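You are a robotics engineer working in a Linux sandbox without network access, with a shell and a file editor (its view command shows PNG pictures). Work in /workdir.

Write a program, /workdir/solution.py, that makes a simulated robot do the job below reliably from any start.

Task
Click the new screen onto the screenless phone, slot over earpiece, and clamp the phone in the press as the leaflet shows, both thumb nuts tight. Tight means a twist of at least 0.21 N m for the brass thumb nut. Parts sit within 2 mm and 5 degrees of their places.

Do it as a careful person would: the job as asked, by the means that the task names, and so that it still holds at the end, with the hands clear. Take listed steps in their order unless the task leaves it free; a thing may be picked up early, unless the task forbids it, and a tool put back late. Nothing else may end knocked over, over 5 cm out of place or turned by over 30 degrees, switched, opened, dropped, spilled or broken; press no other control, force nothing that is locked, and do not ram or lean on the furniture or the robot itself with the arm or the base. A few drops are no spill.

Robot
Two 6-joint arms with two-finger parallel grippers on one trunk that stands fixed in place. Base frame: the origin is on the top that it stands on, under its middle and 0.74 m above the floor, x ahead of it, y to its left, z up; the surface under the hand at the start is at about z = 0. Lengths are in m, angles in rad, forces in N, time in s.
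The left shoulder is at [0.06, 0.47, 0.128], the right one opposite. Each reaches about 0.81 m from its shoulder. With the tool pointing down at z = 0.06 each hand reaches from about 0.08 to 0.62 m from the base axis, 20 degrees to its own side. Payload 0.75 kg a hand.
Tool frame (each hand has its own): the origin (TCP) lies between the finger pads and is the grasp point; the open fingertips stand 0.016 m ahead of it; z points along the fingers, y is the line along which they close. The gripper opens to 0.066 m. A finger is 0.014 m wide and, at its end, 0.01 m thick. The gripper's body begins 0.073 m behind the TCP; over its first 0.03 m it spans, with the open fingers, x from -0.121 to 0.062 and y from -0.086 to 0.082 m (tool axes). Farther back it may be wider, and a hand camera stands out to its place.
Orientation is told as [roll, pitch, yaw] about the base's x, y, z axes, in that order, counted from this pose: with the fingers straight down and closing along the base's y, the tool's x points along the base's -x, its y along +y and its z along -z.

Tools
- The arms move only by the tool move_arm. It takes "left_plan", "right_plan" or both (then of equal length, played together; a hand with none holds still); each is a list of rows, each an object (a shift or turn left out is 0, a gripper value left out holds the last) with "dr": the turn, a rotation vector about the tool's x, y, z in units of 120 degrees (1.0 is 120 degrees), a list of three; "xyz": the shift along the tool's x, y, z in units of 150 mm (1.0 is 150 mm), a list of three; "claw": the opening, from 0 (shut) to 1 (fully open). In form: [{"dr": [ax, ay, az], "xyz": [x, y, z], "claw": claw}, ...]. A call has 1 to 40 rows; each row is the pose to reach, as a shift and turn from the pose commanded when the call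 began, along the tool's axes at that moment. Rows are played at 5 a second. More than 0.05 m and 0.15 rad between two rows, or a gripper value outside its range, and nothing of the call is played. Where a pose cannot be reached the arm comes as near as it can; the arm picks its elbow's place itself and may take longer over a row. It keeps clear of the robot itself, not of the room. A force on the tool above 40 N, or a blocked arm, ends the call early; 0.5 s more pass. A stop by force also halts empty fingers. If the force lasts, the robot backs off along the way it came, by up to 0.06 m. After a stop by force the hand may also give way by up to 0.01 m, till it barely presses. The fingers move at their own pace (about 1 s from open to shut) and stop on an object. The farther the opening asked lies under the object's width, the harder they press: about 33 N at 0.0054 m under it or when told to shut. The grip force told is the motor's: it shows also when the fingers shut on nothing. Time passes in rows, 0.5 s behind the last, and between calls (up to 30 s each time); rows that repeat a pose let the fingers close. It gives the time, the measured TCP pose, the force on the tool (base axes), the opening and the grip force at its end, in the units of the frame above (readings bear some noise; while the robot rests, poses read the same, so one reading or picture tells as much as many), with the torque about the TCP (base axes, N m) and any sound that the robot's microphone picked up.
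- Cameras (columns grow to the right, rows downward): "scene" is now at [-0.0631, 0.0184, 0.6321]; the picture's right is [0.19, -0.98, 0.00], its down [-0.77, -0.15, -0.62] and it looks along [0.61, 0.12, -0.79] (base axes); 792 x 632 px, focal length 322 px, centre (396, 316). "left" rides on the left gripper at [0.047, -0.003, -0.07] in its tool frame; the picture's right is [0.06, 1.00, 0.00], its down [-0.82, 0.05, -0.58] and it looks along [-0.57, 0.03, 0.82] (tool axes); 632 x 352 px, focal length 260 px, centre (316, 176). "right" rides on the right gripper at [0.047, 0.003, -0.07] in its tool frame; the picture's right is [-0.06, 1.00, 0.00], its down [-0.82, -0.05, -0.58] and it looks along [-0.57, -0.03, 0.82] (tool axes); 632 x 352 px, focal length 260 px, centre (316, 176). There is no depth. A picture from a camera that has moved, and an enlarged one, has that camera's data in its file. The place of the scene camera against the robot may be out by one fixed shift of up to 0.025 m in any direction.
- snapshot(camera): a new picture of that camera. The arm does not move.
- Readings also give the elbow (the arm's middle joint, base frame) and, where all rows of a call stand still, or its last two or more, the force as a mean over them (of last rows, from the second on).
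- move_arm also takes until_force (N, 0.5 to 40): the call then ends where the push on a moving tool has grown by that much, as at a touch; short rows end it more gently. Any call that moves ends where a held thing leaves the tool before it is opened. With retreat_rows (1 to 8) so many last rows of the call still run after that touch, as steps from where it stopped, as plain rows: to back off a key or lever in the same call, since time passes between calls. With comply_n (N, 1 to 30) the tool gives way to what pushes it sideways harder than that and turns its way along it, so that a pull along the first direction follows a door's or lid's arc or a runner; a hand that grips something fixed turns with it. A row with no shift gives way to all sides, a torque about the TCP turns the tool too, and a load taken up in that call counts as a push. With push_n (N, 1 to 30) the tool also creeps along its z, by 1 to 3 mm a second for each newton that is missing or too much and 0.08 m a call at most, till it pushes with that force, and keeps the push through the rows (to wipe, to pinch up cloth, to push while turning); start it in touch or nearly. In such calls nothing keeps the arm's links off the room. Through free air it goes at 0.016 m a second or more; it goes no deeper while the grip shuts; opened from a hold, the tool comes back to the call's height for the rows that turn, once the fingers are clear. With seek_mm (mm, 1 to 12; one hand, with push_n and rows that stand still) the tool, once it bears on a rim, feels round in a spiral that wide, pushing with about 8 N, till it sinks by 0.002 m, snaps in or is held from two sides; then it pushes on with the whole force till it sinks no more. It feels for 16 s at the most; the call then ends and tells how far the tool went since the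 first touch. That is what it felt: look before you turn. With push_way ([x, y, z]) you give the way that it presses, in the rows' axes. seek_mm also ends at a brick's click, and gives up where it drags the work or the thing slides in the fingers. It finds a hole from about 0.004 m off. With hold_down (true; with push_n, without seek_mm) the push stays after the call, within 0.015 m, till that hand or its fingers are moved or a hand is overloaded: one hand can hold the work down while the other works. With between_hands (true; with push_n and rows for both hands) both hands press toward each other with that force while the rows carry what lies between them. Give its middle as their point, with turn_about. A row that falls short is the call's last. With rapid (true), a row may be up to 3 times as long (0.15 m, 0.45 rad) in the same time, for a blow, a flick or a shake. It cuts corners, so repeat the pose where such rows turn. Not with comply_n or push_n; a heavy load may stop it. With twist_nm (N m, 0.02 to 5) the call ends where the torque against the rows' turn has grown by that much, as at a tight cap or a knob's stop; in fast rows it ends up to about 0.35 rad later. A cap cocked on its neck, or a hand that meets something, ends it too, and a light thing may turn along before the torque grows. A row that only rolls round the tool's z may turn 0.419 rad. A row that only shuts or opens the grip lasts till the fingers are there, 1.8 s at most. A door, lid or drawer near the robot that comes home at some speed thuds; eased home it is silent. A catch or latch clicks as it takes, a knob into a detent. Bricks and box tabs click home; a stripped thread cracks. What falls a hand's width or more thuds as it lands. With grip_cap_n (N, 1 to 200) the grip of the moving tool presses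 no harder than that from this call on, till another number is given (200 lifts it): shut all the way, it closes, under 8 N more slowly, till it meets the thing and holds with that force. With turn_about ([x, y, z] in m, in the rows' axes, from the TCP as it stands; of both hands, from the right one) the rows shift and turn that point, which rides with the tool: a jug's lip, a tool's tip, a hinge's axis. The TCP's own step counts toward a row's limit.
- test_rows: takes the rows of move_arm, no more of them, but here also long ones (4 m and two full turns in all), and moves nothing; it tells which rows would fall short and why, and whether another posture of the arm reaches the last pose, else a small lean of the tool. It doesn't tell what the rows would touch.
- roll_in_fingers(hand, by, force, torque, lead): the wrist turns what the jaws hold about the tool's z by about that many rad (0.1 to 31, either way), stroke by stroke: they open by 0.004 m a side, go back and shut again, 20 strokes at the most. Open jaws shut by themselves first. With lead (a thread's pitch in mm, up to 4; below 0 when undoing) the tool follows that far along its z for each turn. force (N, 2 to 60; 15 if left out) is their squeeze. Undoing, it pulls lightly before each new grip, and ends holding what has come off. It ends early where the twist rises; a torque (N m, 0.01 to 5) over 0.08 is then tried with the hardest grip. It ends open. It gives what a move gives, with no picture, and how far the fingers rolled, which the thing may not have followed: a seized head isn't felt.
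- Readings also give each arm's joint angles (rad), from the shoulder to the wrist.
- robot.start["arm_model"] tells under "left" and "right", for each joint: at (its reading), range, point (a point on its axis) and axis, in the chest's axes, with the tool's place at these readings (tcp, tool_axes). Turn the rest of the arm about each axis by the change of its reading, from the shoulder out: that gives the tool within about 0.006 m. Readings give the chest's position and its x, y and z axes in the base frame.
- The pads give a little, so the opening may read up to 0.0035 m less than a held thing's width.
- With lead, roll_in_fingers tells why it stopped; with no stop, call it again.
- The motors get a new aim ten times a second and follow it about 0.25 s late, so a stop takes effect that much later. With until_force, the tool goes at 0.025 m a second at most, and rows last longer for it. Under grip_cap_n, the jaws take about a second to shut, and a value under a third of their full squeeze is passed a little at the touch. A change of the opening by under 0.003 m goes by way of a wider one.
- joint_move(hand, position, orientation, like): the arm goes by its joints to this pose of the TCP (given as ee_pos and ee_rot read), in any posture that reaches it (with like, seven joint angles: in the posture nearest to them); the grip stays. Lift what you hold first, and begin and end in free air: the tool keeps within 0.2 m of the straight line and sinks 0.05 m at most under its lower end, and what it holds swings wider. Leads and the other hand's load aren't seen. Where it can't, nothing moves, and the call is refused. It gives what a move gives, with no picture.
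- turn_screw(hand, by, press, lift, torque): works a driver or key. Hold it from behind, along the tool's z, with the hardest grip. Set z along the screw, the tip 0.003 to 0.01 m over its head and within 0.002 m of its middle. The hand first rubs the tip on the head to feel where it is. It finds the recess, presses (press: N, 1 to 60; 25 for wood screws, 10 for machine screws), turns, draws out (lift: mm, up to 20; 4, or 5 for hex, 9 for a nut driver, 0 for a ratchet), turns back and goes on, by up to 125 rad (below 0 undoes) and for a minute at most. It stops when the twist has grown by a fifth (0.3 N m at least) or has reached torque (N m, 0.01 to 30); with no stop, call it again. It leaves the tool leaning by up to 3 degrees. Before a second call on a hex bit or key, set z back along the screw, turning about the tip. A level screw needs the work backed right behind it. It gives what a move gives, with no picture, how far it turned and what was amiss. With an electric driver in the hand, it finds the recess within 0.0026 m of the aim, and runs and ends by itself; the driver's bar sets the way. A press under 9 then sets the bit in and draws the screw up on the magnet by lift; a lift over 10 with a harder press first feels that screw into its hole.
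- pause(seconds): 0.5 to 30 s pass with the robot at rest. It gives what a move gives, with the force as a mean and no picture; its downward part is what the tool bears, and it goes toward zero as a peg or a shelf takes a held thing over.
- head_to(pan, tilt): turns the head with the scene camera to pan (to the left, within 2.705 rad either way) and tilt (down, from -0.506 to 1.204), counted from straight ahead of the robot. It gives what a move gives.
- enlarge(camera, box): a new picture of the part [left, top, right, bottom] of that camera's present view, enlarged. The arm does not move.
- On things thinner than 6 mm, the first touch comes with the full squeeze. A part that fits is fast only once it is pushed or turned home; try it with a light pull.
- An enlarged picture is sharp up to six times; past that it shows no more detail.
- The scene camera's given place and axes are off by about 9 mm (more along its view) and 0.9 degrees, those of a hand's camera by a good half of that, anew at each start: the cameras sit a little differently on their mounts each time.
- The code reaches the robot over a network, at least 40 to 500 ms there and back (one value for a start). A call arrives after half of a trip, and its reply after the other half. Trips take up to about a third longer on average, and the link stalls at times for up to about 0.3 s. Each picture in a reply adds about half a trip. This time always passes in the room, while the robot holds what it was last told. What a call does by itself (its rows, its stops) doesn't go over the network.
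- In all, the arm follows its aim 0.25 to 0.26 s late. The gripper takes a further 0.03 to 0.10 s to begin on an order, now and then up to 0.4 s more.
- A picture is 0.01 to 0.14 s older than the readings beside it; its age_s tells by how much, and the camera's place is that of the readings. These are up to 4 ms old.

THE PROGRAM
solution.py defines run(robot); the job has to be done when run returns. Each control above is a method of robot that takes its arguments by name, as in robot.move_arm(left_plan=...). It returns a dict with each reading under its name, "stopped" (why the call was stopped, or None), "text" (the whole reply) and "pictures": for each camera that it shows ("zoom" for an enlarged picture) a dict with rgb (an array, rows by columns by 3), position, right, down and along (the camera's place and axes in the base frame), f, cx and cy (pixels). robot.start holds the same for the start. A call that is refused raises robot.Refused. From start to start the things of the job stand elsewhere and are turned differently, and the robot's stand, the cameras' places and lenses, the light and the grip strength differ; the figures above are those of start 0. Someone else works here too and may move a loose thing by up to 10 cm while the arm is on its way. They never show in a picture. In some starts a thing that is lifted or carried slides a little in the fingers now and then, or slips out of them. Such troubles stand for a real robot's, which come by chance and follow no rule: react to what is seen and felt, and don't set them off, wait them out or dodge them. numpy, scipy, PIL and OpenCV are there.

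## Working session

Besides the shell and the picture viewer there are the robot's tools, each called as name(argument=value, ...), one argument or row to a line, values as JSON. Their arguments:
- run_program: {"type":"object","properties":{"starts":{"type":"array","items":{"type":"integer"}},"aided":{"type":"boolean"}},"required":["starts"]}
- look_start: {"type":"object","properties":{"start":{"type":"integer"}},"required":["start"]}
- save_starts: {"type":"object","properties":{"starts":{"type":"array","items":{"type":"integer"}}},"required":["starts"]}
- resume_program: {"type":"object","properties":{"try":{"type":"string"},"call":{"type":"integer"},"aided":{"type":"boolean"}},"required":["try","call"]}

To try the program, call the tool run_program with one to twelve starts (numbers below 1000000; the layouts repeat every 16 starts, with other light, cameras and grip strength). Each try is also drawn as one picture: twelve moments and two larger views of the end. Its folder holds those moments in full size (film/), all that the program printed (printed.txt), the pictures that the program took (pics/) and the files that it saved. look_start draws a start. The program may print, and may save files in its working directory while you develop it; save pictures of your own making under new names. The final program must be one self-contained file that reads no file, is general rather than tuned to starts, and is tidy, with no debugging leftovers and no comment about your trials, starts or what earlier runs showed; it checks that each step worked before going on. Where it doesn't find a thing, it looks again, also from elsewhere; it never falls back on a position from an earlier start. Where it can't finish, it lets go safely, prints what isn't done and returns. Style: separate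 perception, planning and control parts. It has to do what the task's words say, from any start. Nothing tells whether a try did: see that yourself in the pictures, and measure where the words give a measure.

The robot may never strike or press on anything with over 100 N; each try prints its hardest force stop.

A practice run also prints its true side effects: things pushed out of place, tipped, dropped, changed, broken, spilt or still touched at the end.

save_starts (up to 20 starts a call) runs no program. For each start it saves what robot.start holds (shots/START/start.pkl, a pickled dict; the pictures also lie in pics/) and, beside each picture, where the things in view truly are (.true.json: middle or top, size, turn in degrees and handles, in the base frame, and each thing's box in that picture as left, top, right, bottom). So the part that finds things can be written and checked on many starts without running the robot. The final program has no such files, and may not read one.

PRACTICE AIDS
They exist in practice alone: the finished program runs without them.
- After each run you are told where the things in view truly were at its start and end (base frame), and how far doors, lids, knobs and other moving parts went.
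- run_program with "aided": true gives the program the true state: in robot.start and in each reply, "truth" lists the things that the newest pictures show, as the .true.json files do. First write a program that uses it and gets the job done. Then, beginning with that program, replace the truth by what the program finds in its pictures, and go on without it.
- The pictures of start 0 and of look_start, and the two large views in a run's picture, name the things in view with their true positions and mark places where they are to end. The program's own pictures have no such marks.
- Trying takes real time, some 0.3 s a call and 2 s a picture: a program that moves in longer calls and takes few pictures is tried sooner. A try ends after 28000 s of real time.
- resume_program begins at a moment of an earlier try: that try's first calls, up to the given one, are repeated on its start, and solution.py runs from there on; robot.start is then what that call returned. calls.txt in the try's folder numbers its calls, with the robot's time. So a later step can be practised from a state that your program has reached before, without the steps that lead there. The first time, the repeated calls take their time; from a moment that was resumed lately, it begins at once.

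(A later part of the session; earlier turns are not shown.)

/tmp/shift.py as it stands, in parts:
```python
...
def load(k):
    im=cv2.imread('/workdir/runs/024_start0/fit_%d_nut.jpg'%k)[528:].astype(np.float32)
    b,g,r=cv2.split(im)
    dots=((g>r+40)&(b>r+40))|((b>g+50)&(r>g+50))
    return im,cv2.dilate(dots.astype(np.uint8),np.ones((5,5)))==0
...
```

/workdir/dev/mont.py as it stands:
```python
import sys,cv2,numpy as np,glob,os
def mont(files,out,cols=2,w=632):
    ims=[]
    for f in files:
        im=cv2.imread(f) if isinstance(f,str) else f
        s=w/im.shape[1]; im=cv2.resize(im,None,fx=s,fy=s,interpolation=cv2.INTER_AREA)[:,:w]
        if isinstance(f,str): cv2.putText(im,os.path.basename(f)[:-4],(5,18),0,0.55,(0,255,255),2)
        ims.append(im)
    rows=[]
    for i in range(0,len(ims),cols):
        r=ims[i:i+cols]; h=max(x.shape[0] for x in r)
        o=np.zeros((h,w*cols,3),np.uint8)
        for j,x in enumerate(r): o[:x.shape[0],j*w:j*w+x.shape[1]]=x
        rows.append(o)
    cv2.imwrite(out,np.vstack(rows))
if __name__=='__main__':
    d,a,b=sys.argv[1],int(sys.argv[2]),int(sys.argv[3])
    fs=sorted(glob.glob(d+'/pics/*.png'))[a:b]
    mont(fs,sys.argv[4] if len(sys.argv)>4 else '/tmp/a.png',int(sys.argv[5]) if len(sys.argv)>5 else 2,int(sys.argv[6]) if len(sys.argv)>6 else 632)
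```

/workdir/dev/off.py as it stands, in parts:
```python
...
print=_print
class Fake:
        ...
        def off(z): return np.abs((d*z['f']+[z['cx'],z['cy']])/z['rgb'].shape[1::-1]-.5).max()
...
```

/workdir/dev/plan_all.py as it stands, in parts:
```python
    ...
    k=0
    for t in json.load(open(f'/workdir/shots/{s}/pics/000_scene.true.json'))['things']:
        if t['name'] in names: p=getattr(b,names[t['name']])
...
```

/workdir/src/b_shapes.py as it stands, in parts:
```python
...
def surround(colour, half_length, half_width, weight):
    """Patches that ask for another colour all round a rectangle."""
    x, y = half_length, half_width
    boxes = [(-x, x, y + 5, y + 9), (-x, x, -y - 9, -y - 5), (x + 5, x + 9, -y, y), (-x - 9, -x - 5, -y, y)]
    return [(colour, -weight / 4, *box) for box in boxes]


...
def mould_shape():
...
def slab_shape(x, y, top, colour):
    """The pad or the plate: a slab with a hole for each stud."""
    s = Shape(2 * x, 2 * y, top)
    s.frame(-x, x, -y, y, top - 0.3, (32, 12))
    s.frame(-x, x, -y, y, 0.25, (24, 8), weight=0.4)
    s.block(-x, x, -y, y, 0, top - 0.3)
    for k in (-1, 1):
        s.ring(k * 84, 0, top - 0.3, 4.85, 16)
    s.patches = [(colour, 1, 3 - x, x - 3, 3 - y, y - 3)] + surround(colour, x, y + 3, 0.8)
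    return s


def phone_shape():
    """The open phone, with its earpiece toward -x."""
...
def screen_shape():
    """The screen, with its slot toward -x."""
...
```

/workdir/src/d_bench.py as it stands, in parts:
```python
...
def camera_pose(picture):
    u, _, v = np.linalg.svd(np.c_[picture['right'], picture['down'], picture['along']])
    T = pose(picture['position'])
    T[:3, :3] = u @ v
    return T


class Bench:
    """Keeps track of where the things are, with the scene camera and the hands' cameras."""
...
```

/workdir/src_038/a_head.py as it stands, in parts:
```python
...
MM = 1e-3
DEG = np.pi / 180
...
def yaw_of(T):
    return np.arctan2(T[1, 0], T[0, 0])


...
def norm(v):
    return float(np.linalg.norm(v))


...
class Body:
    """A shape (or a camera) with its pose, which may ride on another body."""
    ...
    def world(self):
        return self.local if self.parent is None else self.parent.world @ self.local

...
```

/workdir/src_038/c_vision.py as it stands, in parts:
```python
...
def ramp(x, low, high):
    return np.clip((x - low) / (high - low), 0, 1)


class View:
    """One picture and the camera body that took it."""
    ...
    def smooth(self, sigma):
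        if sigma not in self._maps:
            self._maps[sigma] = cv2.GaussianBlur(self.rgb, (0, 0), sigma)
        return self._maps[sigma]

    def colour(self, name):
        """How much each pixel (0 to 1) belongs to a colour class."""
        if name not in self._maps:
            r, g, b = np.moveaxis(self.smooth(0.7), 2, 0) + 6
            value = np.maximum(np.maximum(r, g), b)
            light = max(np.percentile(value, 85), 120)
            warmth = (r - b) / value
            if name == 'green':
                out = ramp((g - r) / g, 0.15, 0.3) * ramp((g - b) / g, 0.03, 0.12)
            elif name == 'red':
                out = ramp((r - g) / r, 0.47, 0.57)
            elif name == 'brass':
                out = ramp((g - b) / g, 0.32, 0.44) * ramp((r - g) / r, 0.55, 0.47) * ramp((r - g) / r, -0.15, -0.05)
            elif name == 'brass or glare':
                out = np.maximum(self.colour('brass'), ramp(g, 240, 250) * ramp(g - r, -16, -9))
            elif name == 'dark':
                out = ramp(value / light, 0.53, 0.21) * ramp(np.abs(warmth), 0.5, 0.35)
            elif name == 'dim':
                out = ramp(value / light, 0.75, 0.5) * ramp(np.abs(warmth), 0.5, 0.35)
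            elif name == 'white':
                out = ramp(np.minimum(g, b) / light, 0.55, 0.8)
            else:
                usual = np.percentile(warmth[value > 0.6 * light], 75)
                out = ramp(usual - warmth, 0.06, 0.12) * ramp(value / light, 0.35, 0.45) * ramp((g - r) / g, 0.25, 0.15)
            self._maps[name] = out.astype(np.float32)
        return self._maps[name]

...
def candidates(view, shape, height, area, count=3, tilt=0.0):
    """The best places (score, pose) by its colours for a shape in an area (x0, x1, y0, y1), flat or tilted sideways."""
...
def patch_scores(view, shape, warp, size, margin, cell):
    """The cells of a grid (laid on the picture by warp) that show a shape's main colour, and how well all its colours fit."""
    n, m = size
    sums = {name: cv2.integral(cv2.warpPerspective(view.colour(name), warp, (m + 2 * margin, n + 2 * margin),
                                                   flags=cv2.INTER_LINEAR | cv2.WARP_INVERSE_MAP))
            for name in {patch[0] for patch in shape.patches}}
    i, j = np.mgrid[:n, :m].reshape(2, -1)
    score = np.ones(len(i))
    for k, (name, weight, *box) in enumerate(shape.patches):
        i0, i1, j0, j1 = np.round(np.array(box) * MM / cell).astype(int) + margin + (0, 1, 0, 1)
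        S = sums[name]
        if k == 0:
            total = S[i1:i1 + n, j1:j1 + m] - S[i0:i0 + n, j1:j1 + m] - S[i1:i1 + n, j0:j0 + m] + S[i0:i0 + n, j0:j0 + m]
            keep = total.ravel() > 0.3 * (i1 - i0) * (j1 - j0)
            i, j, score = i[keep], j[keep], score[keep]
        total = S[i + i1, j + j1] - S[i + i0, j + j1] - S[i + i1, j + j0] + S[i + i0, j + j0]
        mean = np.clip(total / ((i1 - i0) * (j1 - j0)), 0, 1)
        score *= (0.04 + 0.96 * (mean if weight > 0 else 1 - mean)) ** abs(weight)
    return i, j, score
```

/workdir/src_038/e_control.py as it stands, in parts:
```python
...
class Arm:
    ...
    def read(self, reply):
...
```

```bash
cd /workdir; cat dev/util.py; ls runs | tail -30; ls shots | head -50; ls shots/116/pics; cat shots/116/pics/*scene*.true.json | head -c 2500; nproc; free -g
```

```text
import sys; sys.path.insert(0,'/workdir/dev')
import numpy as np, cv2, json, glob, os, pickle
from mont import mont
def load(path):
    path=path.replace('.png','')
    d=json.load(open(path+'.json')); d={k:(np.array(v) if isinstance(v,list) else v) for k,v in d.items()}
    d['rgb']=cv2.imread(path+'.png')[:,:,::-1].copy(); d['name']=path.split('/')[-3][:3]+'/'+os.path.basename(path)
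    return d
def pic(run,n):
    return load(glob.glob(f'/workdir/runs/{run:03d}_*/pics/{n:03d}_*.png')[0])
def srcs(*names):
    return ''.join(open(n).read() for n in names)
def campose(p):
    T=np.eye(4); R=np.c_[p['right'],p['down'],p['along']]; U,_,V=np.linalg.svd(R); T[:3,:3]=U@V; T[:3,3]=p['position']; return T
def draw(view,sights,scale=1,crop=None):
    im=np.clip(view.rgb[:,:,::-1],0,255).astype(np.uint8).copy()
    if scale!=1: im=cv2.resize(im,None,fx=scale,fy=scale,interpolation=cv2.INTER_CUBIC)
    for s in sights:
        if s.view is not view: continue
        good=(s.trust>0)&(np.abs(s.misses())<np.maximum(0.9,0.35*s.per_mm))
        for p,g in zip(s.pixels,good):
            q=(p+0.5)*scale-0.5
            cv2.circle(im,(int(q[0]*16),int(q[1]*16)),16,(255,255,0) if g else (255,0,255),-1,cv2.LINE_AA,4)
    return im
029_start2
029_start3
029_start4
030_start1
031_start4
031_start6
032_start6
033_start6
034_start12
034_start7
035_start12
035_start7
036_start10
036_start9
038_start11
038_start13
038_start14
038_start15
039_start14
040_start104
040_start108
040_start112
040_start113
040_start114
040_start115
040_start116
040_start117
041_start108
042_start108
043_start108
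0
1
10
100
101
102
103
104
105
106
107
108
109
11
110
111
112
113
114
115
116
117
118
119
12
13
14
15
2
3
4
5
6
7
8
9
000_left.json
000_left.png
000_left.true.json
000_right.json
000_right.png
000_right.true.json
000_scene.json
000_scene.png
000_scene.true.json
{"time_s": 0.0, "things": [{"name": "green phone mould", "centre": [0.128, 0.184, 0.006], "size": [0.194, 0.066, 0.012], "yaw": -170.0, "tilt": 0, "foot_top_z": [0.0, 0.012], "box": [312, 285, 371, 404]}, {"name": "screenless pink phone", "centre": [0.209, -0.165, 0.018], "size": [0.125, 0.059, 0.007], "yaw": -64.0, "tilt": 0, "foot_top_z": [0.014, 0.021], "box": [530, 338, 620, 384]}, {"name": "black press pad", "centre": [0.344, 0.474, 0.018], "size": [0.194, 0.056, 0.008], "yaw": -72.0, "tilt": 0, "foot_top_z": [0.014, 0.022], "box": [186, 177, 296, 204]}, {"name": "red pressure plate", "centre": [0.422, 0.5, 0.019], "size": [0.2, 0.054, 0.01], "yaw": -72.0, "tilt": 0, "foot_top_z": [0.014, 0.024], "box": [194, 145, 302, 170]}, {"name": "new white screen", "centre": [0.286, -0.127, 0.015], "size": [0.122, 0.056, 0.002], "yaw": -64.0, "tilt": 0, "foot_top_z": [0.014, 0.016], "box": [516, 292, 598, 331]}, {"name": "brass thumb nut", "centre": [0.397, 0.147, 0.008], "size": [0.03, 0.03, 0.016], "yaw": -31.0, "tilt": 0, "foot_top_z": [0.0, 0.016], "box": [408, 209, 425, 226]}, {"name": "brass thumb nut", "centre": [0.473, 0.085, 0.008], "size": [0.03, 0.03, 0.016], "yaw": -144.0, "tilt": 0, "foot_top_z": [0.0, 0.016], "box": [452, 188, 469, 204]}, {"name": "grey press mat", "centre": [0.342, 0.474, 0.007], "size": [0.23, 0.25, 0.014], "yaw": -72.0, "tilt": 0, "foot_top_z": [0.0, 0.014], "box": [168, 149, 311, 253]}, {"name": "screen press leaflet", "centre": [0.645, 0.231, 0.133], "size": [0.42, 0.193, 0.265], "yaw":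 -93.0, "tilt": 0, "foot_top_z": [0.0, 0.265], "box": [305, 0, 559, 181]}, {"name": "grey screen mat", "centre": [0.288, -0.15, 0.007], "size": [0.23, 0.25, 0.014], "yaw": -64.0, "tilt": 0, "foot_top_z": [0.0, 0.014], "box": [484, 247, 665, 400]}]}2
               total        used        free      shared  buff/cache   available
Mem:               3           0           3           0           0           3
Swap:              0           0           0
```

```bash
cd /workdir; cat src/f_plan.py
```

```text
# =============================================================================
# Planning
# =============================================================================

Move = namedtuple('Move', 'cost arm source grasp goal scrapes', defaults=[False])

# Of each part in the press: how high its underside lies when it is seated and when it enters its guide,
# and how high the things under the fingertips stand. Then how far the fingertips should reach below its
# underside for a firm hold, how closely it must be lined up, and its weight (N).
Handling = namedtuple('Handling', 'seat entry ledge depth play weight')
HANDLING = {name: Handling(*np.array(sizes) * MM, weight) for name, sizes, weight in [
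    ('mould', (14.0, 61.0, 14.0, 3.0, 1.0), 1.0), ('phone', (22.0, 26.0, 14.0, 4.5, 0.85), 0.8),
    ('screen', (28.5, 29.5, 28.7, 6.5, 0.6), 0.2), ('pad', (29.5, 61.0, 29.5, 3.5, 1.0), 1.1),
    ('plate', (37.5, 61.0, 37.5, 2.5, 1.0), 3.0), ('nut', (55.0, 61.0, 47.5, -2.0, 0.9), 0.7)]}
PLATE_TOP = 47.5 * MM
LONGEST_STRETCH, TABLE_FRONT = 0.59, 0.53
TIP_CORNERS = FINGER_TIP + np.array([[-4.8, 0, 0], [4.8, 0, 0]]) * MM
FINGER_PAD = FINGER_TIP - (0, 0, 4 * MM)
WHEEL_MIDDLE = np.array([0, 0, 9.9]) * MM


def opening_for(part):
    return min(part.shape.width + 14 * MM, FULL_GAP)


def tool_over(yaw, lean, height, centre=FINGER_TIP):
    """The tool's pose with a point of it over the origin, and with the fingertips at a height."""
    turn = flat(0, 0, 0, yaw) @ DOWN @ pose(turn=(0, lean, 0))
    return shifted(turn, (*-apply(turn, centre)[:2], height - apply(turn, TIP_CORNERS)[:, 2].min()))


def grasp_pose(part, yaw, lean, along, depth):
    """The tool's pose in a part's axes. A nut is held on the wrist's own axis."""
    return shifted(tool_over(yaw, lean, -depth, FINGER_TIP * (part.shape.symmetry > 0, 1, 1)), (along, 0, 0))


def is_upset(part):
    """Whether this is a nut that lies on its rim or on its back."""
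    return not part.shape.symmetry and tilt_of(part.world) > 45 * DEG


def alike(part, T):
    """All poses in which a part lies just as it does at T."""
    return [T @ flat(0, 0, 0, yaw) for yaw in np.arange(0, 2 * np.pi - 0.01, part.shape.symmetry or 15 * DEG)]


def cloud(shape, spacing=7 * MM):
    """Points all over a shape's solids."""
    points = []
    for corners in shape.corners:
        for k, a in enumerate(corners):
            points += [np.linspace(a, b, int(norm(a - b) / spacing) + 2) for b in corners[:k]]
    return np.unique((np.vstack(points) / (3 * MM)).round(), axis=0) * 3 * MM


def finger_sweep(part, margin):
    """Points on the fingers all along their way from open to shut on a part, in the tool's axes."""
    return np.array([(x, k * (gap / 2 + y), FINGER_TIP[2] - h)
                     for gap in np.linspace(part.shape.width, opening_for(part), 3) for k in (-1, 1)
                     for h in np.array([0, 8, 16, 28, 40]) * MM for y in (0.1 * h, 2.8 * MM + 0.45 * h + margin)
                     for x in np.linspace(TIP_CORNERS[0, 0] - 0.35 * h - margin, TIP_CORNERS[1, 0] + 0.22 * h + margin, 4)])


class Planner:
    """Chooses the arm and the grasp that take a part from where it is to where it belongs."""

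    LEANS = np.array([0, 5, -5, 10, -10, 15, -15, 20, -20, 25, -25, 30, -30]) * DEG
    TIPS = np.array([(32, -52), (-46, 36), (25, -40), (-30, 32), (12, -45), (-15, 36), (0, -50), (0, 0)]) * DEG

    def __init__(self, bench, arms):
        self.bench, self.arms = bench, arms
        self.body_points = cloud(gripper_shape())

    def reach_cost(self, arm, T):
        stretch = arm.chain.stretch(raised(T, max(TRAVEL_HEIGHT - T[2, 3], 0)))
        roll = abs(arm.chain.guess(T)[ROLL])
        if stretch > LONGEST_STRETCH or roll > 2.8:
            return np.inf
        near_leaflet = apply(T, self.body_points[::20])[:, 0].max() - 0.5
        return 80 * max(stretch - 0.56, 0) + 0.3 * roll + 30 * max(near_leaflet, 0)

    @staticmethod
    def joints_allow(arm, T):
        for target in (T, raised(T, max(TRAVEL_HEIGHT - T[2, 3], 0))):
            q = arm.chain.inverse(target)
            inside = np.all((q > arm.chain.limits[:, 0] + 0.08) & (q < arm.chain.limits[:, 1] - 0.08))
            if not inside or q[PITCH] < 0.3 or norm(between(arm.chain.pose(q), target)) > 1e-4:
                return False
        return True

    def crowding(self, part, T):
        """The cost of the gripper's body coming near the things other than a part."""
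        room = self.bench.room(apply(T, self.body_points), [part])
        return max(6 - room / MM, 0) ** 2 / 5 if room > 0 else np.inf

    def moves(self, part, goals):
        """The possible moves with the firmest hold, the cheapest first, as far as reach can tell."""
        found = []
        alongs = {'phone': [0, 15, -15, 30, -30], 'screen': [0, 15, -15, 30, -30], 'nut': [0]}.get(part.name, [0, 12, -12])
        sources = alike(part, part.world)
        yaws = (0, np.pi) if part.shape.symmetry > np.pi else (0,)
        for arm, yaw, lean, along in product(self.arms, yaws, self.LEANS, alongs):
            grasp = grasp_pose(part, yaw, lean, along * MM, HANDLING[part.name].depth)
            starts = sorted((self.reach_cost(arm, T @ grasp), k) for k, T in enumerate(sources))[:12]
            if starts[0][0] < np.inf:
                ends = sorted((self.reach_cost(arm, T @ grasp), k) for k, T in enumerate(goals))[:2]
                awkward = 0.08 * abs(lean) / DEG + 0.06 * abs(along)
                found += [Move(awkward + a + b, arm, sources[k], grasp, goals[j]) for a, k in starts for b, j in ends]
        return sorted((move for move in found if move.cost < np.inf), key=lambda move: move.cost)

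    def rise_for(self, part, points):
        """How far points must rise to be above all things but a part."""
        return (self.bench.ground(points, [part]) - points[:, 2]).max()

    def fitted(self, part, move, sweeps):
        """The move with the fingertips no deeper than what lies under them allows. It is void if too little is held then."""
        rise, wide_rise = (self.rise_for(part, apply(move.source @ move.grasp, sweep)) / move.source[2, 2] for sweep in sweeps)
        if part.shape.top + HANDLING[part.name].depth - rise < min(0.7 * part.shape.top, 4.5 * MM):
            return move._replace(cost=np.inf)
        cost = move.cost + 0.1 * (max(rise, 0) + max(wide_rise, 0)) / MM
        return move._replace(grasp=raised(move.grasp, max(rise, 0)), cost=cost, scrapes=rise > -1.2 * MM)

    def best(self, part, goals, avoid=()):
        """The best move that the joints allow and that leaves room for the fingers and the gripper, or None."""
        best, sweeps = Move(np.inf, *[None] * 4), [finger_sweep(part, margin * MM) for margin in (1.5, 6)]
        for move in self.moves(part, goals)[:400]:
            if move.cost >= best.cost:
                break
            move = self.fitted(part, move, sweeps)
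            start, end = move.source @ move.grasp, move.goal @ move.grasp
            if move.cost < best.cost and self.joints_allow(move.arm, start) and self.joints_allow(move.arm, end):
                cost = move.cost + self.crowding(part, start) + self.crowding(part, end)
                cost += 1.5 * sum(norm(between(start, tried) * (1, 1, 1, 0.05, 0.05, 0.05)) < 6 * MM for tried in avoid)
                if cost < best.cost:
                    best = move._replace(cost=cost)
        return best if best.cost < np.inf else None

    def ways_out(self, part, without):
        """Level shifts, the shortest first, that take a part past everything to flat ground with room for the fingers."""
        sole, lengths = apply(part.world, part.shape.sole(1.5 * MM)), np.arange(1, 41) * 5 * MM
        strips = [(x * MM, k * (part.shape.width / 2 + y * MM), 0) for x in (-20, 0, 20) for y in (10, 20) for k in (-1, 1)]
        berth = apply(level_over(part, 0), np.vstack([part.shape.sole(-4 * MM), strips]))
        highest = np.maximum(sole[:, 2], self.bench.ground(sole, without)) + 1 * MM
        found = []
        for angle in yaw_of(part.world) + np.arange(24) * 15 * DEG:
            shifts = lengths[:, None] * (np.cos(angle), np.sin(angle), 0)
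            under, round_about = (self.bench.ground((points + shifts[:, None]).reshape(-1, 3), without).reshape(len(shifts), -1)
                                  for points in (sole, berth))
            passes = np.logical_and.accumulate((under <= highest).all(axis=1) & (berth[:, 0].max() + shifts[:, 0] < TABLE_FRONT))
            ends = (np.ptp(round_about, axis=1) < 0.5 * MM) & (round_about.max(axis=1) < 5 * MM) & (lengths > 18 * MM)
            found += list(shifts[passes & ends][:1])
        return sorted(found, key=norm)

    def drag(self, part, goals):
        """The arm, the tool's pose and the shift that drag a part free, pushing no nut aside if possible. Or None."""
        lying = part.local
        starts = self.approaches(flat(*apply(lying, (0, 0, part.shape.top)), yaw_of(lying)))
        for without in ([part], [part] + [nut for nut in self.bench.nuts if nut not in self.bench.stack]):
            options = []
            for shift in self.ways_out(part, without)[:10]:
                hands = [(arm, T) for arm, T in starts
                         if self.reach_cost(arm, shifted(T, shift)) < np.inf and self.joints_allow(arm, shifted(T, shift))]
                if hands and len(options) < 4:
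                    part.local = shifted(level_over(part, 3 * MM), shift)
                    move = self.best(part, goals)
                    part.local = lying
                    options.append((25 * norm(shift) + (8 if move is None else move.cost), *hands[0], shift))
            if options:
                return min(options, key=lambda option: option[0])[1:]
        return None

    def bare_spots(self, shape, side):
        """Level poses on the bare table within reach of both arms, those toward a side (y) first."""
        spots = [flat(x, y, 0, yaw) for x in np.arange(0.12, 0.25, 0.02) for y in np.arange(-0.2, 0.21, 0.04)
                 for yaw in ((np.pi / 2, np.pi / 3, 2 * np.pi / 3) if shape.symmetry else (0,))]
        return sorted((T for T in spots if self.bench.is_bare(T, shape)), key=lambda T: norm(T[:2, 3] - (0.17, side)))

    def relay(self, part, goals):
        """A move to a bare spot from which the other arm can go on, or None."""
        moves = (self.best(part, alike(part, spot)) for spot in self.bare_spots(part.shape, 0.3 * goals[0][1, 3])[:4])
        return next((move for move in moves if move is not None), None)

    def cost_at(self, arm, part, T):
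        """The cost of a far leaning tool's pose by reach, by room and by how awkward it is for the wrist."""
        cost = self.reach_cost(arm, T)
        if cost == np.inf or not self.joints_allow(arm, T):
            return np.inf
        q = arm.chain.inverse(T)
        return cost + self.crowding(part, T) + 2 * max(abs(q[FOREARM]) - 0.9, 0) + 3 * max(0.8 - q[PITCH], 0)

    def tipping(self, nut):
        """A move that tips a nut from its back to its rim, or from its rim upright, by leaning the hand over. Or None."""
        axis, middle = nut.world[:3, 2], apply(nut.world, WHEEL_MIDDLE)
        yaws = np.arctan2(axis[1], axis[0]) + np.arange(12) * 30 * DEG
        sweeps, options = [finger_sweep(nut, margin * MM) for margin in (1.5, 5)], []
        for yaw, (first, then) in product(yaws, self.TIPS):
            start = shifted(tool_over(yaw, first, middle[2] - 5 * MM, FINGER_PAD), middle * (1, 1, 0))
            rise, wide_rise = (self.rise_for(nut, apply(start, sweep)) for sweep in sweeps)
            grasp = inv(nut.world) @ raised(start, max(rise + 2 * MM, 0))
            left = tilt_of(tool_over(0, then, 0) @ inv(grasp))
            if abs(start[:3, 1] @ axis) < 0.2 and rise < 2.5 * MM:
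                cost = 0.03 * max(left / DEG - 20, 0) + 6 * (left > 62 * DEG) + 6 * (left > 106 * DEG) + 0.1 * max(wide_rise, 0) / MM
                options += [(cost + self.cost_at(arm, nut, nut.world @ grasp), arm, grasp, then) for arm in self.arms]
        best, spots = Move(np.inf, *[None] * 4), self.bare_spots(nut.shape, middle[1])[:36:2]
        for cost, arm, grasp, lean in sorted(options, key=lambda option: option[0])[:8]:
            for spot, yaw in product(spots if cost < best.cost else (), yaws):
                goal = spot @ tool_over(yaw, lean, 0, FINGER_PAD) @ inv(grasp)
                goal = raised(goal, -nut.shape.lowest(goal))
                again = shifted(tool_over(yaw, 0, 10 * MM), spot[:3, 3])
                total = cost + self.reach_cost(arm, again) + 3 * norm(spot[:2, 3] - middle[:2])
                if total < best.cost:
                    total += self.cost_at(arm, nut, goal @ grasp)
                    best = min(best, Move(total, arm, nut.world, grasp, goal), key=lambda move: move.cost)
        return best if best.cost < np.inf else None

    def approaches(self, spot, centre=FINGER_TIP):
        """Arms and tool poses with the fingertips at a level pose, the easiest first."""
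        options = []
        for arm, yaw, lean in product(self.arms, np.arange(0, 360, 30) * DEG, self.LEANS):
            T = spot @ tool_over(yaw, lean, 0, centre)
            options.append((self.reach_cost(arm, T) + 0.08 * abs(lean) / DEG + 1.2 * abs(np.sin(yaw)), arm, T))
        options = sorted((option for option in options if option[0] < np.inf), key=lambda option: option[0])[:16]
        options = [(cost + self.crowding(None, T), arm, T) for cost, arm, T in options if self.joints_allow(arm, T)]
        return [option[1:] for option in sorted(options, key=lambda option: option[0]) if option[0] < np.inf]

    def staging(self, arm, part, entry):
        """Poses that take a held part over open ground to beside the press, where a fall does the least harm."""
        x, y, _ = (part.world - self.bench.press.world)[:3, 3]
        beyond = x > 0 and abs(y) < 0.1 + part.shape.length / 2
        for beside in ([85 * MM, 45 * MM] if beyond else []) + [max(-85 * MM, 0.2 - entry[0, 3])]:
            stage = shifted(entry, (beside, 0, 0))
            corner = shifted(stage, (0, np.clip((part.world - entry)[1, 3], -0.19, 0.19), 0))
            way = [T for T in (corner, stage) if self.reach_cost(arm, T @ inv(part.local)) < np.inf]
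            if way and way[-1] is stage:
                return way
        return [stage]

    def touch(self, part, x, y):
        """The arm and the tool's pose with which shut fingers press on a point of a part's top."""
        options = self.approaches(flat(*apply(part.world, (x, y, part.shape.top)), yaw_of(part.world)))
        demand(options, 'the %s is out of reach' % part.name)
        return options[0]

    def lookouts(self, x, y):
        """Arms and tool poses, from two sides at most, from which a hand's camera looks down on a spot."""
        options = self.approaches(flat(x, y, 0.15, 0), centre=(-0.05, 0, 0.16))
        return options[:1] + [option for option in options if option[1][:3, 0] @ options[0][1][:3, 0] < 0.6][:1]

    def turner(self, nut):
        """The arm that reaches a nut best with an upright hand, and that hand's pose in mid-stroke."""
        T = flat(*nut.world[:2, 3], PLATE_TOP, 0) @ grasp_pose(nut, 0, 0, 0, -6.5 * MM)
        arm = min(self.arms, key=lambda arm: arm.chain.stretch(T))
        return arm, T @ pose(turn=(0, 0, -arm.chain.clockwise * arm.chain.guess(T)[ROLL]))
```

```bash
cd /workdir; cat > dev/cand.py <<'EOF'
exec(open('/workdir/dev/off.py').read())
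NAMES={'pad':'black press pad','plate':'red pressure plate','mould':'green phone mould','phone':'screenless pink phone','screen':'new white screen'}
shapes={'pad':slab_shape(96.9, 28.0, 8, 'dark'),'plate':slab_shape(99.85, 27.05, 10, 'red'),'mould':mould_shape(),'phone':phone_shape(),'screen':screen_shape()}
def cases():
    seen=set()
    for r in sorted(glob.glob('/workdir/runs/0*_start*'),reverse=True):
        s=int(r.split('start')[1])
        if s in seen: continue
        f=sorted(glob.glob(r+'/pics/00[1-4]_scene.png'))
        if f and os.path.exists(f'/workdir/shots/{s}'): seen.add(s); yield s,f[0]
    for d in sorted(glob.glob('/workdir/shots/*')):
        s=int(d.split('/')[-1])
        if s not in seen: yield s,d+'/pics/000_scene.png'
def truth(s):
    out={}
    for f in glob.glob(f'/workdir/shots/{s}/pics/000_*.true.json'):
        for t in json.load(open(f))['things']: out.setdefault(t['name'],t)
    return out
if __name__=='__main__':
  for s,f in cases():
    p=load(f); v=View(p,Body('c',local=camera_pose(p))); tr=truth(s); line='%3d %s'%(s,'R' if 'runs' in f else 'S')
    for n in sys.argv[1:]:
        if NAMES[n] not in tr: line+=' | %s -'%n; continue
        t=tr[NAMES[n]]; c=candidates(v,shapes[n],10*MM,Bench.WHOLE_AREA,10)
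        k=[i for i,(sc,T) in enumerate(c) if norm(T[:2,3]-t['centre'][:2])<0.035]
        line+=' | %s '%n+(('rank %d %.2f/%.2f off %2.0f dyaw %3.0f'%(k[0],c[k[0]][0],c[0 if k[0] else min(1,len(c)-1)][0],1e3*norm(c[k[0]][1][:2,3]-t['centre'][:2]),(yaw_of(c[k[0]][1])/DEG-t['yaw']+90)%180-90)) if k else 'MISSED %s'%[round(x[0],2) for x in c[:3]])
    print(line,flush=True)
EOF
time python3 dev/cand.py pad plate
```

```text
117 R | pad rank 0 0.60/0.53 off 19 dyaw   2 | plate rank 0 1.00/0.60 off 14 dyaw   2
116 R | pad MISSED [0.62, 0.6, 0.59] | plate rank 0 0.85/0.57 off 35 dyaw  -3
115 R | pad MISSED [0.6, 0.52, 0.51] | plate rank 0 0.99/0.59 off 35 dyaw   0
114 R | pad rank 0 0.61/0.56 off 22 dyaw  -2 | plate rank 0 0.99/0.60 off 17 dyaw  -2
113 R | pad rank 0 0.55/0.52 off  7 dyaw   2 | plate rank 0 0.99/0.60 off 13 dyaw  -3
112 R | pad MISSED [0.62, 0.56, 0.55] | plate rank 1 0.60/0.99 off 22 dyaw   5
108 R | pad rank 0 0.59/0.53 off 28 dyaw   2 | plate rank 0 0.99/0.59 off 29 dyaw   2
104 R | pad rank 0 0.57/0.54 off 11 dyaw  -1 | plate rank 0 1.00/0.59 off  6 dyaw  -1
 15 R | pad rank 0 0.61/0.53 off 15 dyaw  -1 | plate rank 0 1.00/0.59 off 14 dyaw  -1
 14 R | pad rank 0 0.60/0.53 off  5 dyaw  -2 | plate rank 0 1.00/0.59 off 10 dyaw  -2
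 13 R | pad rank 0 0.63/0.53 off 19 dyaw   0 | plate rank 0 1.00/0.59 off 23 dyaw   0
 11 R | pad rank 0 0.63/0.51 off 12 dyaw  -3 | plate rank 0 0.99/0.58 off 10 dyaw   2
  9 R | pad rank 0 0.59/0.52 off 22 dyaw   2 | plate rank 0 0.99/0.59 off 22 dyaw   2
 10 R | pad rank 0 0.58/0.55 off 32 dyaw   0 | plate rank 0 1.00/0.60 off 28 dyaw   0
  7 R | pad rank 0 0.62/0.52 off 27 dyaw   1 | plate rank 0 1.00/0.59 off 35 dyaw   1
 12 R | pad rank 7 0.49/0.55 off 14 dyaw -18 | plate rank 0 0.89/0.60 off 24 dyaw  -3
  6 R | pad rank 0 0.55/0.52 off  9 dyaw  -1 | plate rank 0 0.99/0.60 off 13 dyaw  -1
  4 R | pad rank 6 0.49/0.62 off  2 dyaw -23 | plate rank 0 1.00/0.59 off 17 dyaw   2
  3 R | pad MISSED [0.54, 0.52, 0.51] | plate MISSED [0.91, 0.59, 0.59]
  2 R | pad rank 3 0.54/0.63 off 23 dyaw  23 | plate rank 0 0.99/0.59 off 13 dyaw  -2
  1 R | pad rank 1 0.54/0.55 off 18 dyaw   2 | plate rank 0 0.88/0.60 off 25 dyaw   2
  0 S | pad rank 0 0.57/0.56 off  3 dyaw  -5 | plate rank 0 1.00/0.60 off 10 dyaw   0
100 S | pad MISSED [0.55, 0.54, 0.54] | plate rank 5 0.39/0.96 off 21 dyaw  32
101 S | pad rank 0 0.59/0.55 off  4 dyaw  22 | plate rank 0 0.99/0.60 off 14 dyaw   2
102 S | pad rank 2 0.54/0.61 off 19 dyaw  19 | plate rank 0 1.00/0.59 off 14 dyaw  -1
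103 S | pad rank 0 0.66/0.56 off 28 dyaw   1 | plate rank 0 1.00/0.59 off 28 dyaw   1
105 S | pad rank 2 0.53/0.53 off 24 dyaw  27 | plate rank 0 1.00/0.59 off 12 dyaw  -3
106 S | pad rank 3 0.54/0.59 off 16 dyaw  25 | plate rank 0 1.00/0.59 off 21 dyaw   0
107 S | pad MISSED [0.53, 0.53, 0.53] | plate rank 0 1.00/0.59 off 30 dyaw   2
109 S | pad rank 4 0.52/0.54 off 30 dyaw -35 | plate rank 0 0.99/0.60 off  8 dyaw   0
110 S | pad rank 8 0.49/0.53 off 30 dyaw -22 | plate rank 0 1.00/0.58 off 21 dyaw  -2
111 S | pad rank 0 0.54/0.53 off 21 dyaw  19 | plate rank 0 1.00/0.59 off 28 dyaw  -1
118 S | pad rank 1 0.57/0.59 off 20 dyaw  -1 | plate rank 0 0.99/0.58 off 23 dyaw  -1
119 S | pad rank 1 0.54/0.54 off 33 dyaw  26 | plate rank 0 1.00/0.58 off 26 dyaw   1
  5 S | pad rank 0 0.60/0.52 off 28 dyaw  12 | plate rank 0 0.99/0.59 off 27 dyaw   2
  8 S | pad rank 8 0.49/0.56 off 22 dyaw  24 | plate rank 1 0.61/0.93 off 28 dyaw  -6
real	1m1.258s
user	1m7.243s
sys	0m2.250s
```

```bash
cd /workdir; cat > /tmp/v.py <<'EOF'
__name__='x'
exec(open('/workdir/dev/cand.py').read())
ims=[]
for s,f in cases():
    p=load(f); v=View(p,Body('c',local=camera_pose(p))); tr=truth(s)
    t=[x for x in json.load(open(f'/workdir/shots/{s}/pics/000_scene.true.json'))['things'] if x['name']=='black press pad']
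    if not t: print(s,'none'); continue
    b=t[0]['box']; cx,cy=(b[0]+b[2])//2,(b[1]+b[3])//2
    val=v.smooth(0.7).max(axis=2)+6
    light=max(np.percentile(val,85),120)
    im=np.pad(p['rgb'][:,:,::-1],((100,100),(100,100),(0,0)))[cy+100-55:cy+100+55,cx+100-90:cx+100+90].copy()
    cv2.putText(im,'%d %d/%d'%(s,val[cy,cx],light),(2,10),0,0.4,(0,0,255),1); ims.append(im)
ims+= [ims[0]*0]*(-len(ims)%6)
cv2.imwrite('/tmp/o.png',cv2.resize(np.vstack([np.hstack(ims[i:i+6]) for i in range(0,len(ims),6)]),None,fx=1.5,fy=1.5))
EOF
python3 /tmp/v.py
```

```text
(no output)
```

View /tmp/o.png

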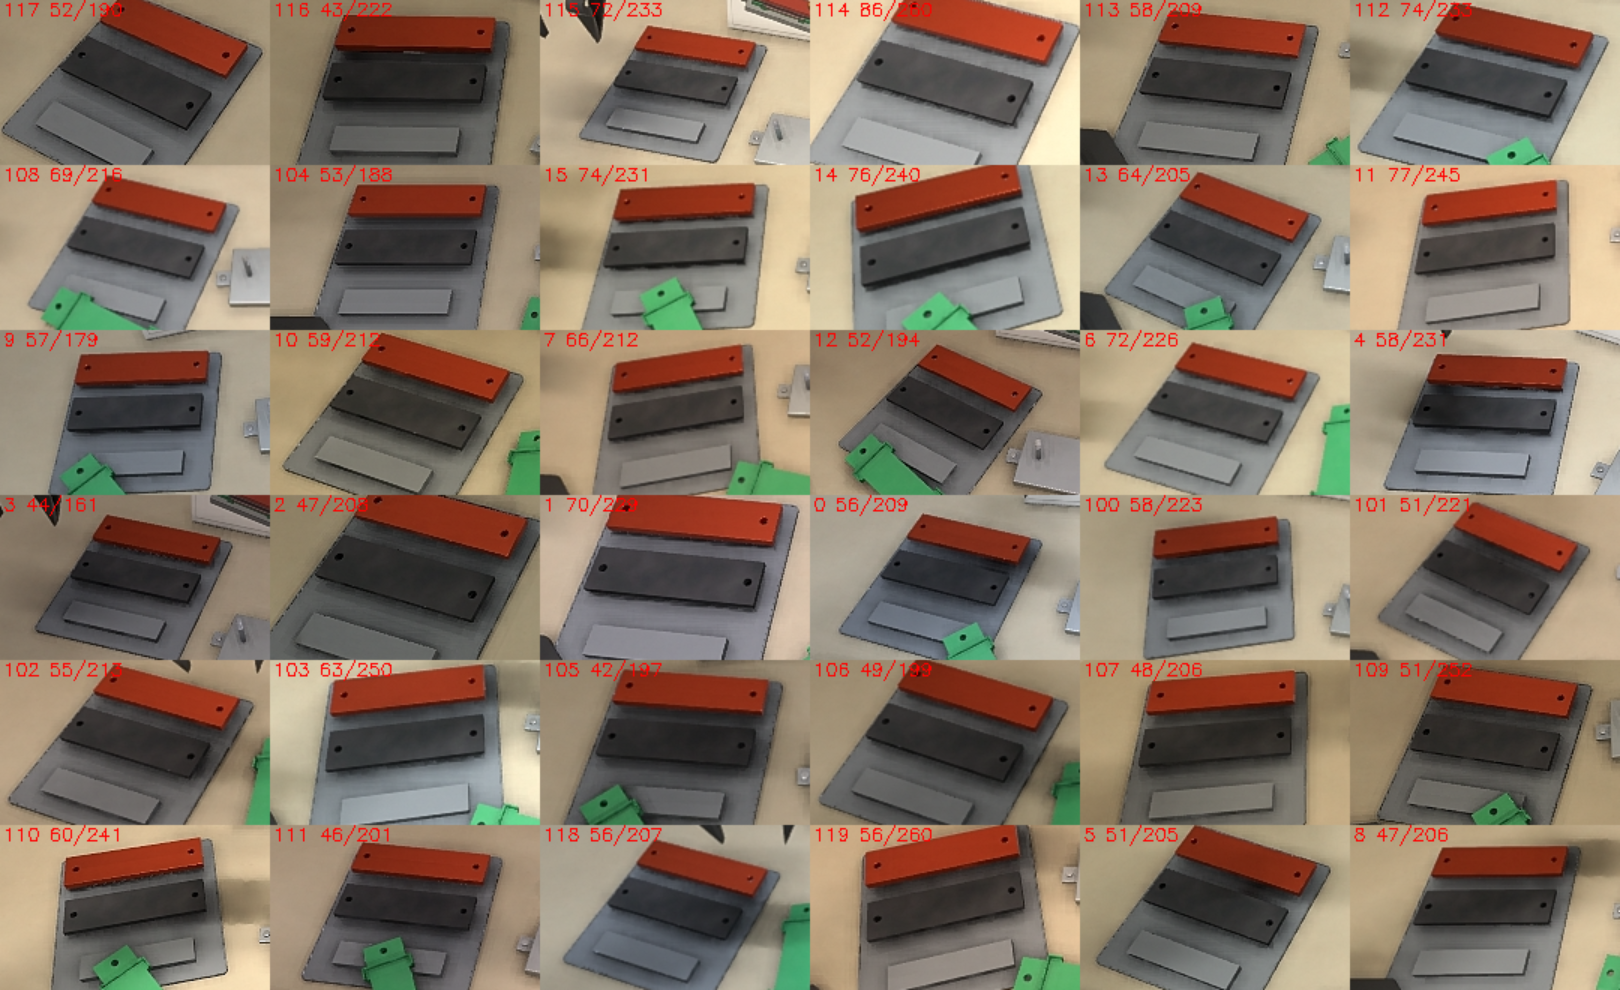

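```bash
cd /workdir; cp -r src src_040; python3 - <<'EOF'
import re
p='src/c_vision.py'; s=open(p).read()
s=s.replace("""            elif name == 'dim':
""","""            elif name == 'black':
                size = int(self.f * 0.09 / max(self.camera.world[2, 3], 0.1))
                around = cv2.morphologyEx(value, cv2.MORPH_CLOSE, np.ones((size, size), np.uint8))
                out = ramp(value / around, 0.8, 0.6) * ramp(value / light, 0.5, 0.36) * ramp(np.abs(warmth), 0.5, 0.35)
            elif name == 'dim':
""")
open(p,'w').write(s)
p='dev/cand.py'; s=open(p).read()
s=s.replace("8, 'dark')","8, 'black')").replace("<0.035","<0.042")
open(p,'w').write(s)
EOF
python3 dev/cand.py pad
sed -i "s/im=np.pad(p\['rgb'\]\[:,:,::-1\]/im=np.pad(np.dstack([(v.colour('black')*255).astype(np.uint8)]*3)/" /tmp/v.py; python3 /tmp/v.py
```

```text
117 R | pad rank 0 0.62/0.54 off 19 dyaw   2
116 R | pad MISSED [0.71, 0.65, 0.6]
115 R | pad rank 0 0.68/0.56 off 34 dyaw   0
114 R | pad rank 0 0.98/0.76 off 19 dyaw  -2
113 R | pad rank 0 0.73/0.66 off 10 dyaw   2
112 R | pad rank 1 0.66/0.68 off 37 dyaw   0
108 R | pad rank 0 0.87/0.70 off 28 dyaw   2
104 R | pad rank 0 0.61/0.59 off  6 dyaw -21
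 15 R | pad rank 0 0.91/0.71 off 15 dyaw  -1
 14 R | pad rank 0 0.82/0.70 off  7 dyaw  -2
 13 R | pad rank 0 0.88/0.59 off 19 dyaw   0
 11 R | pad rank 0 0.93/0.58 off 11 dyaw   2
  9 R | pad rank 0 0.86/0.65 off 21 dyaw   2
 10 R | pad rank 1 0.59/0.74 off 22 dyaw  25
  7 R | pad rank 0 0.88/0.66 off 30 dyaw   1
 12 R | pad rank 2 0.55/0.55 off 15 dyaw -33
  6 R | pad rank 0 0.73/0.57 off  9 dyaw  -1
  4 R | pad rank 0 0.63/0.61 off 20 dyaw  12
  3 R | pad MISSED [0.62, 0.56, 0.55]
  2 R | pad rank 5 0.56/0.73 off 27 dyaw  28
  1 R | pad rank 0 0.64/0.55 off 19 dyaw   7
  0 S | pad rank 1 0.59/0.60 off 26 dyaw -25
100 S | pad MISSED [0.61, 0.57, 0.56]
101 S | pad rank 2 0.57/0.59 off 17 dyaw -28
102 S | pad rank 0 0.57/0.57 off 29 dyaw  29
103 S | pad rank 0 0.65/0.62 off 28 dyaw   1
105 S | pad rank 3 0.55/0.61 off 29 dyaw -38
106 S | pad rank 2 0.57/0.61 off 33 dyaw -25
107 S | pad rank 3 0.57/0.61 off 29 dyaw -28
109 S | pad rank 7 0.57/0.73 off  8 dyaw  25
110 S | pad rank 4 0.54/0.69 off 29 dyaw  23
111 S | pad rank 0 0.56/0.55 off 33 dyaw -36
118 S | pad rank 1 0.67/0.70 off 13 dyaw -11
119 S | pad rank 9 0.56/0.65 off 16 dyaw -24
  5 S | pad rank 1 0.62/0.67 off 35 dyaw -18
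  8 S | pad MISSED [0.67, 0.59, 0.58]
```

View /tmp/o.png

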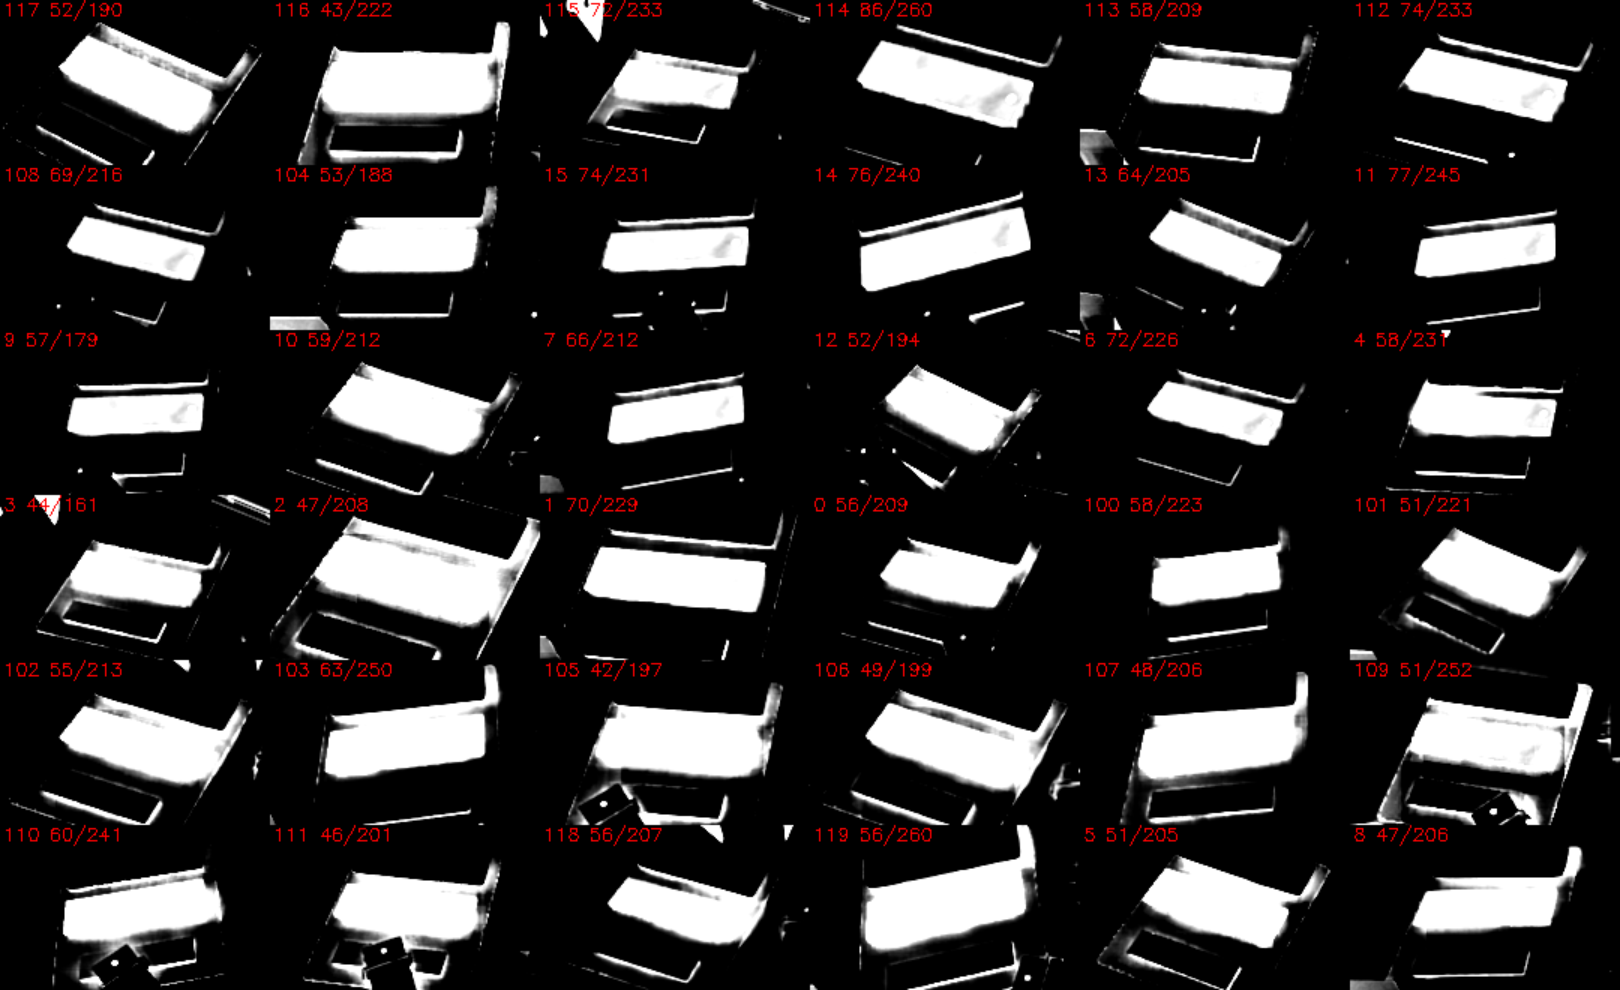

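```bash
cd /workdir; cp src_040/c_vision.py src/c_vision.py; python3 - <<'EOF'
p='src/c_vision.py'; s=open(p).read()
old=s[s.index("        total = S[i + i1, j + j1]"):]
new='''        total = S[i + i1, j + j1] - S[i + i0, j + j1] - S[i + i1, j + j0] + S[i + i0, j + j0]
        means.append(np.clip(total / ((i1 - i0) * (j1 - j0)), 0, 1))
        if weight > 0:
            match = means[-1]
        else:
            match = ramp(means[0] - means[-1], 0, 0.4) if name == shape.patches[0][0] == 'dark' else 1 - means[-1]
        score *= (0.04 + 0.96 * match) ** abs(weight)
    return i, j, score


'''
s=s.replace(old,new).replace("    score = np.ones(len(i))\n","    score, means = np.ones(len(i)), []\n")
open(p,'w').write(s)
p='src/b_shapes.py'; s=open(p).read()
s=s.replace("surround(colour, x, y + 3, 0.8)","surround(colour, x, y + 3, 1.4 if colour == 'dark' else 0.8)")
open(p,'w').write(s)
p='dev/cand.py'; s=open(p).read()
s=s.replace("8, 'black')","8, 'dark')").replace("<0.042","<0.05")
open(p,'w').write(s)
EOF
python3 dev/cand.py pad
```

```text
117 R | pad rank 0 0.76/0.48 off 15 dyaw  -3
116 R | pad rank 1 0.61/0.85 off 39 dyaw -33
115 R | pad rank 0 0.66/0.45 off 35 dyaw   0
114 R | pad rank 0 0.63/0.59 off 22 dyaw  -2
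113 R | pad rank 0 0.67/0.51 off 11 dyaw  -3
112 R | pad rank 2 0.52/0.84 off 37 dyaw   5
108 R | pad rank 0 0.66/0.60 off 27 dyaw   2
104 R | pad rank 0 0.61/0.43 off  8 dyaw  -1
 15 R | pad rank 0 0.67/0.50 off 15 dyaw  -1
 14 R | pad rank 0 0.63/0.60 off  7 dyaw  -2
 13 R | pad rank 0 0.70/0.42 off 18 dyaw   0
 11 R | pad rank 0 0.68/0.45 off 11 dyaw   2
  9 R | pad rank 0 0.66/0.47 off 22 dyaw   2
 10 R | pad rank 0 0.62/0.49 off 29 dyaw   0
  7 R | pad rank 0 0.68/0.45 off 31 dyaw   1
 12 R | pad rank 0 0.56/0.53 off 40 dyaw  22
  6 R | pad rank 0 0.62/0.40 off 11 dyaw   4
  4 R | pad rank 0 0.74/0.68 off 37 dyaw -18
  3 R | pad rank 1 0.44/0.47 off 33 dyaw   5
  2 R | pad rank 2 0.67/0.67 off 16 dyaw  18
  1 R | pad rank 0 0.52/0.44 off 23 dyaw   7
  0 S | pad rank 0 0.65/0.62 off 18 dyaw  15
100 S | pad MISSED [0.55, 0.51, 0.49]
101 S | pad rank 0 0.77/0.52 off  4 dyaw  17
102 S | pad rank 1 0.62/0.67 off 15 dyaw  19
103 S | pad rank 0 0.73/0.53 off 28 dyaw   1
105 S | pad rank 0 0.68/0.50 off 14 dyaw  17
106 S | pad rank 0 0.62/0.61 off 12 dyaw  20
107 S | pad rank 0 0.71/0.44 off 32 dyaw  17
109 S | pad rank 0 0.65/0.54 off  6 dyaw  20
110 S | pad rank 0 0.63/0.52 off 10 dyaw   8
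111 S | pad rank 0 0.69/0.53 off 31 dyaw  -1
118 S | pad rank 0 0.71/0.63 off 23 dyaw  -1
119 S | pad rank 0 0.72/0.66 off 21 dyaw  21
  5 S | pad rank 0 0.73/0.57 off 22 dyaw  17
  8 S | pad rank 0 0.72/0.58 off 44 dyaw  14
```

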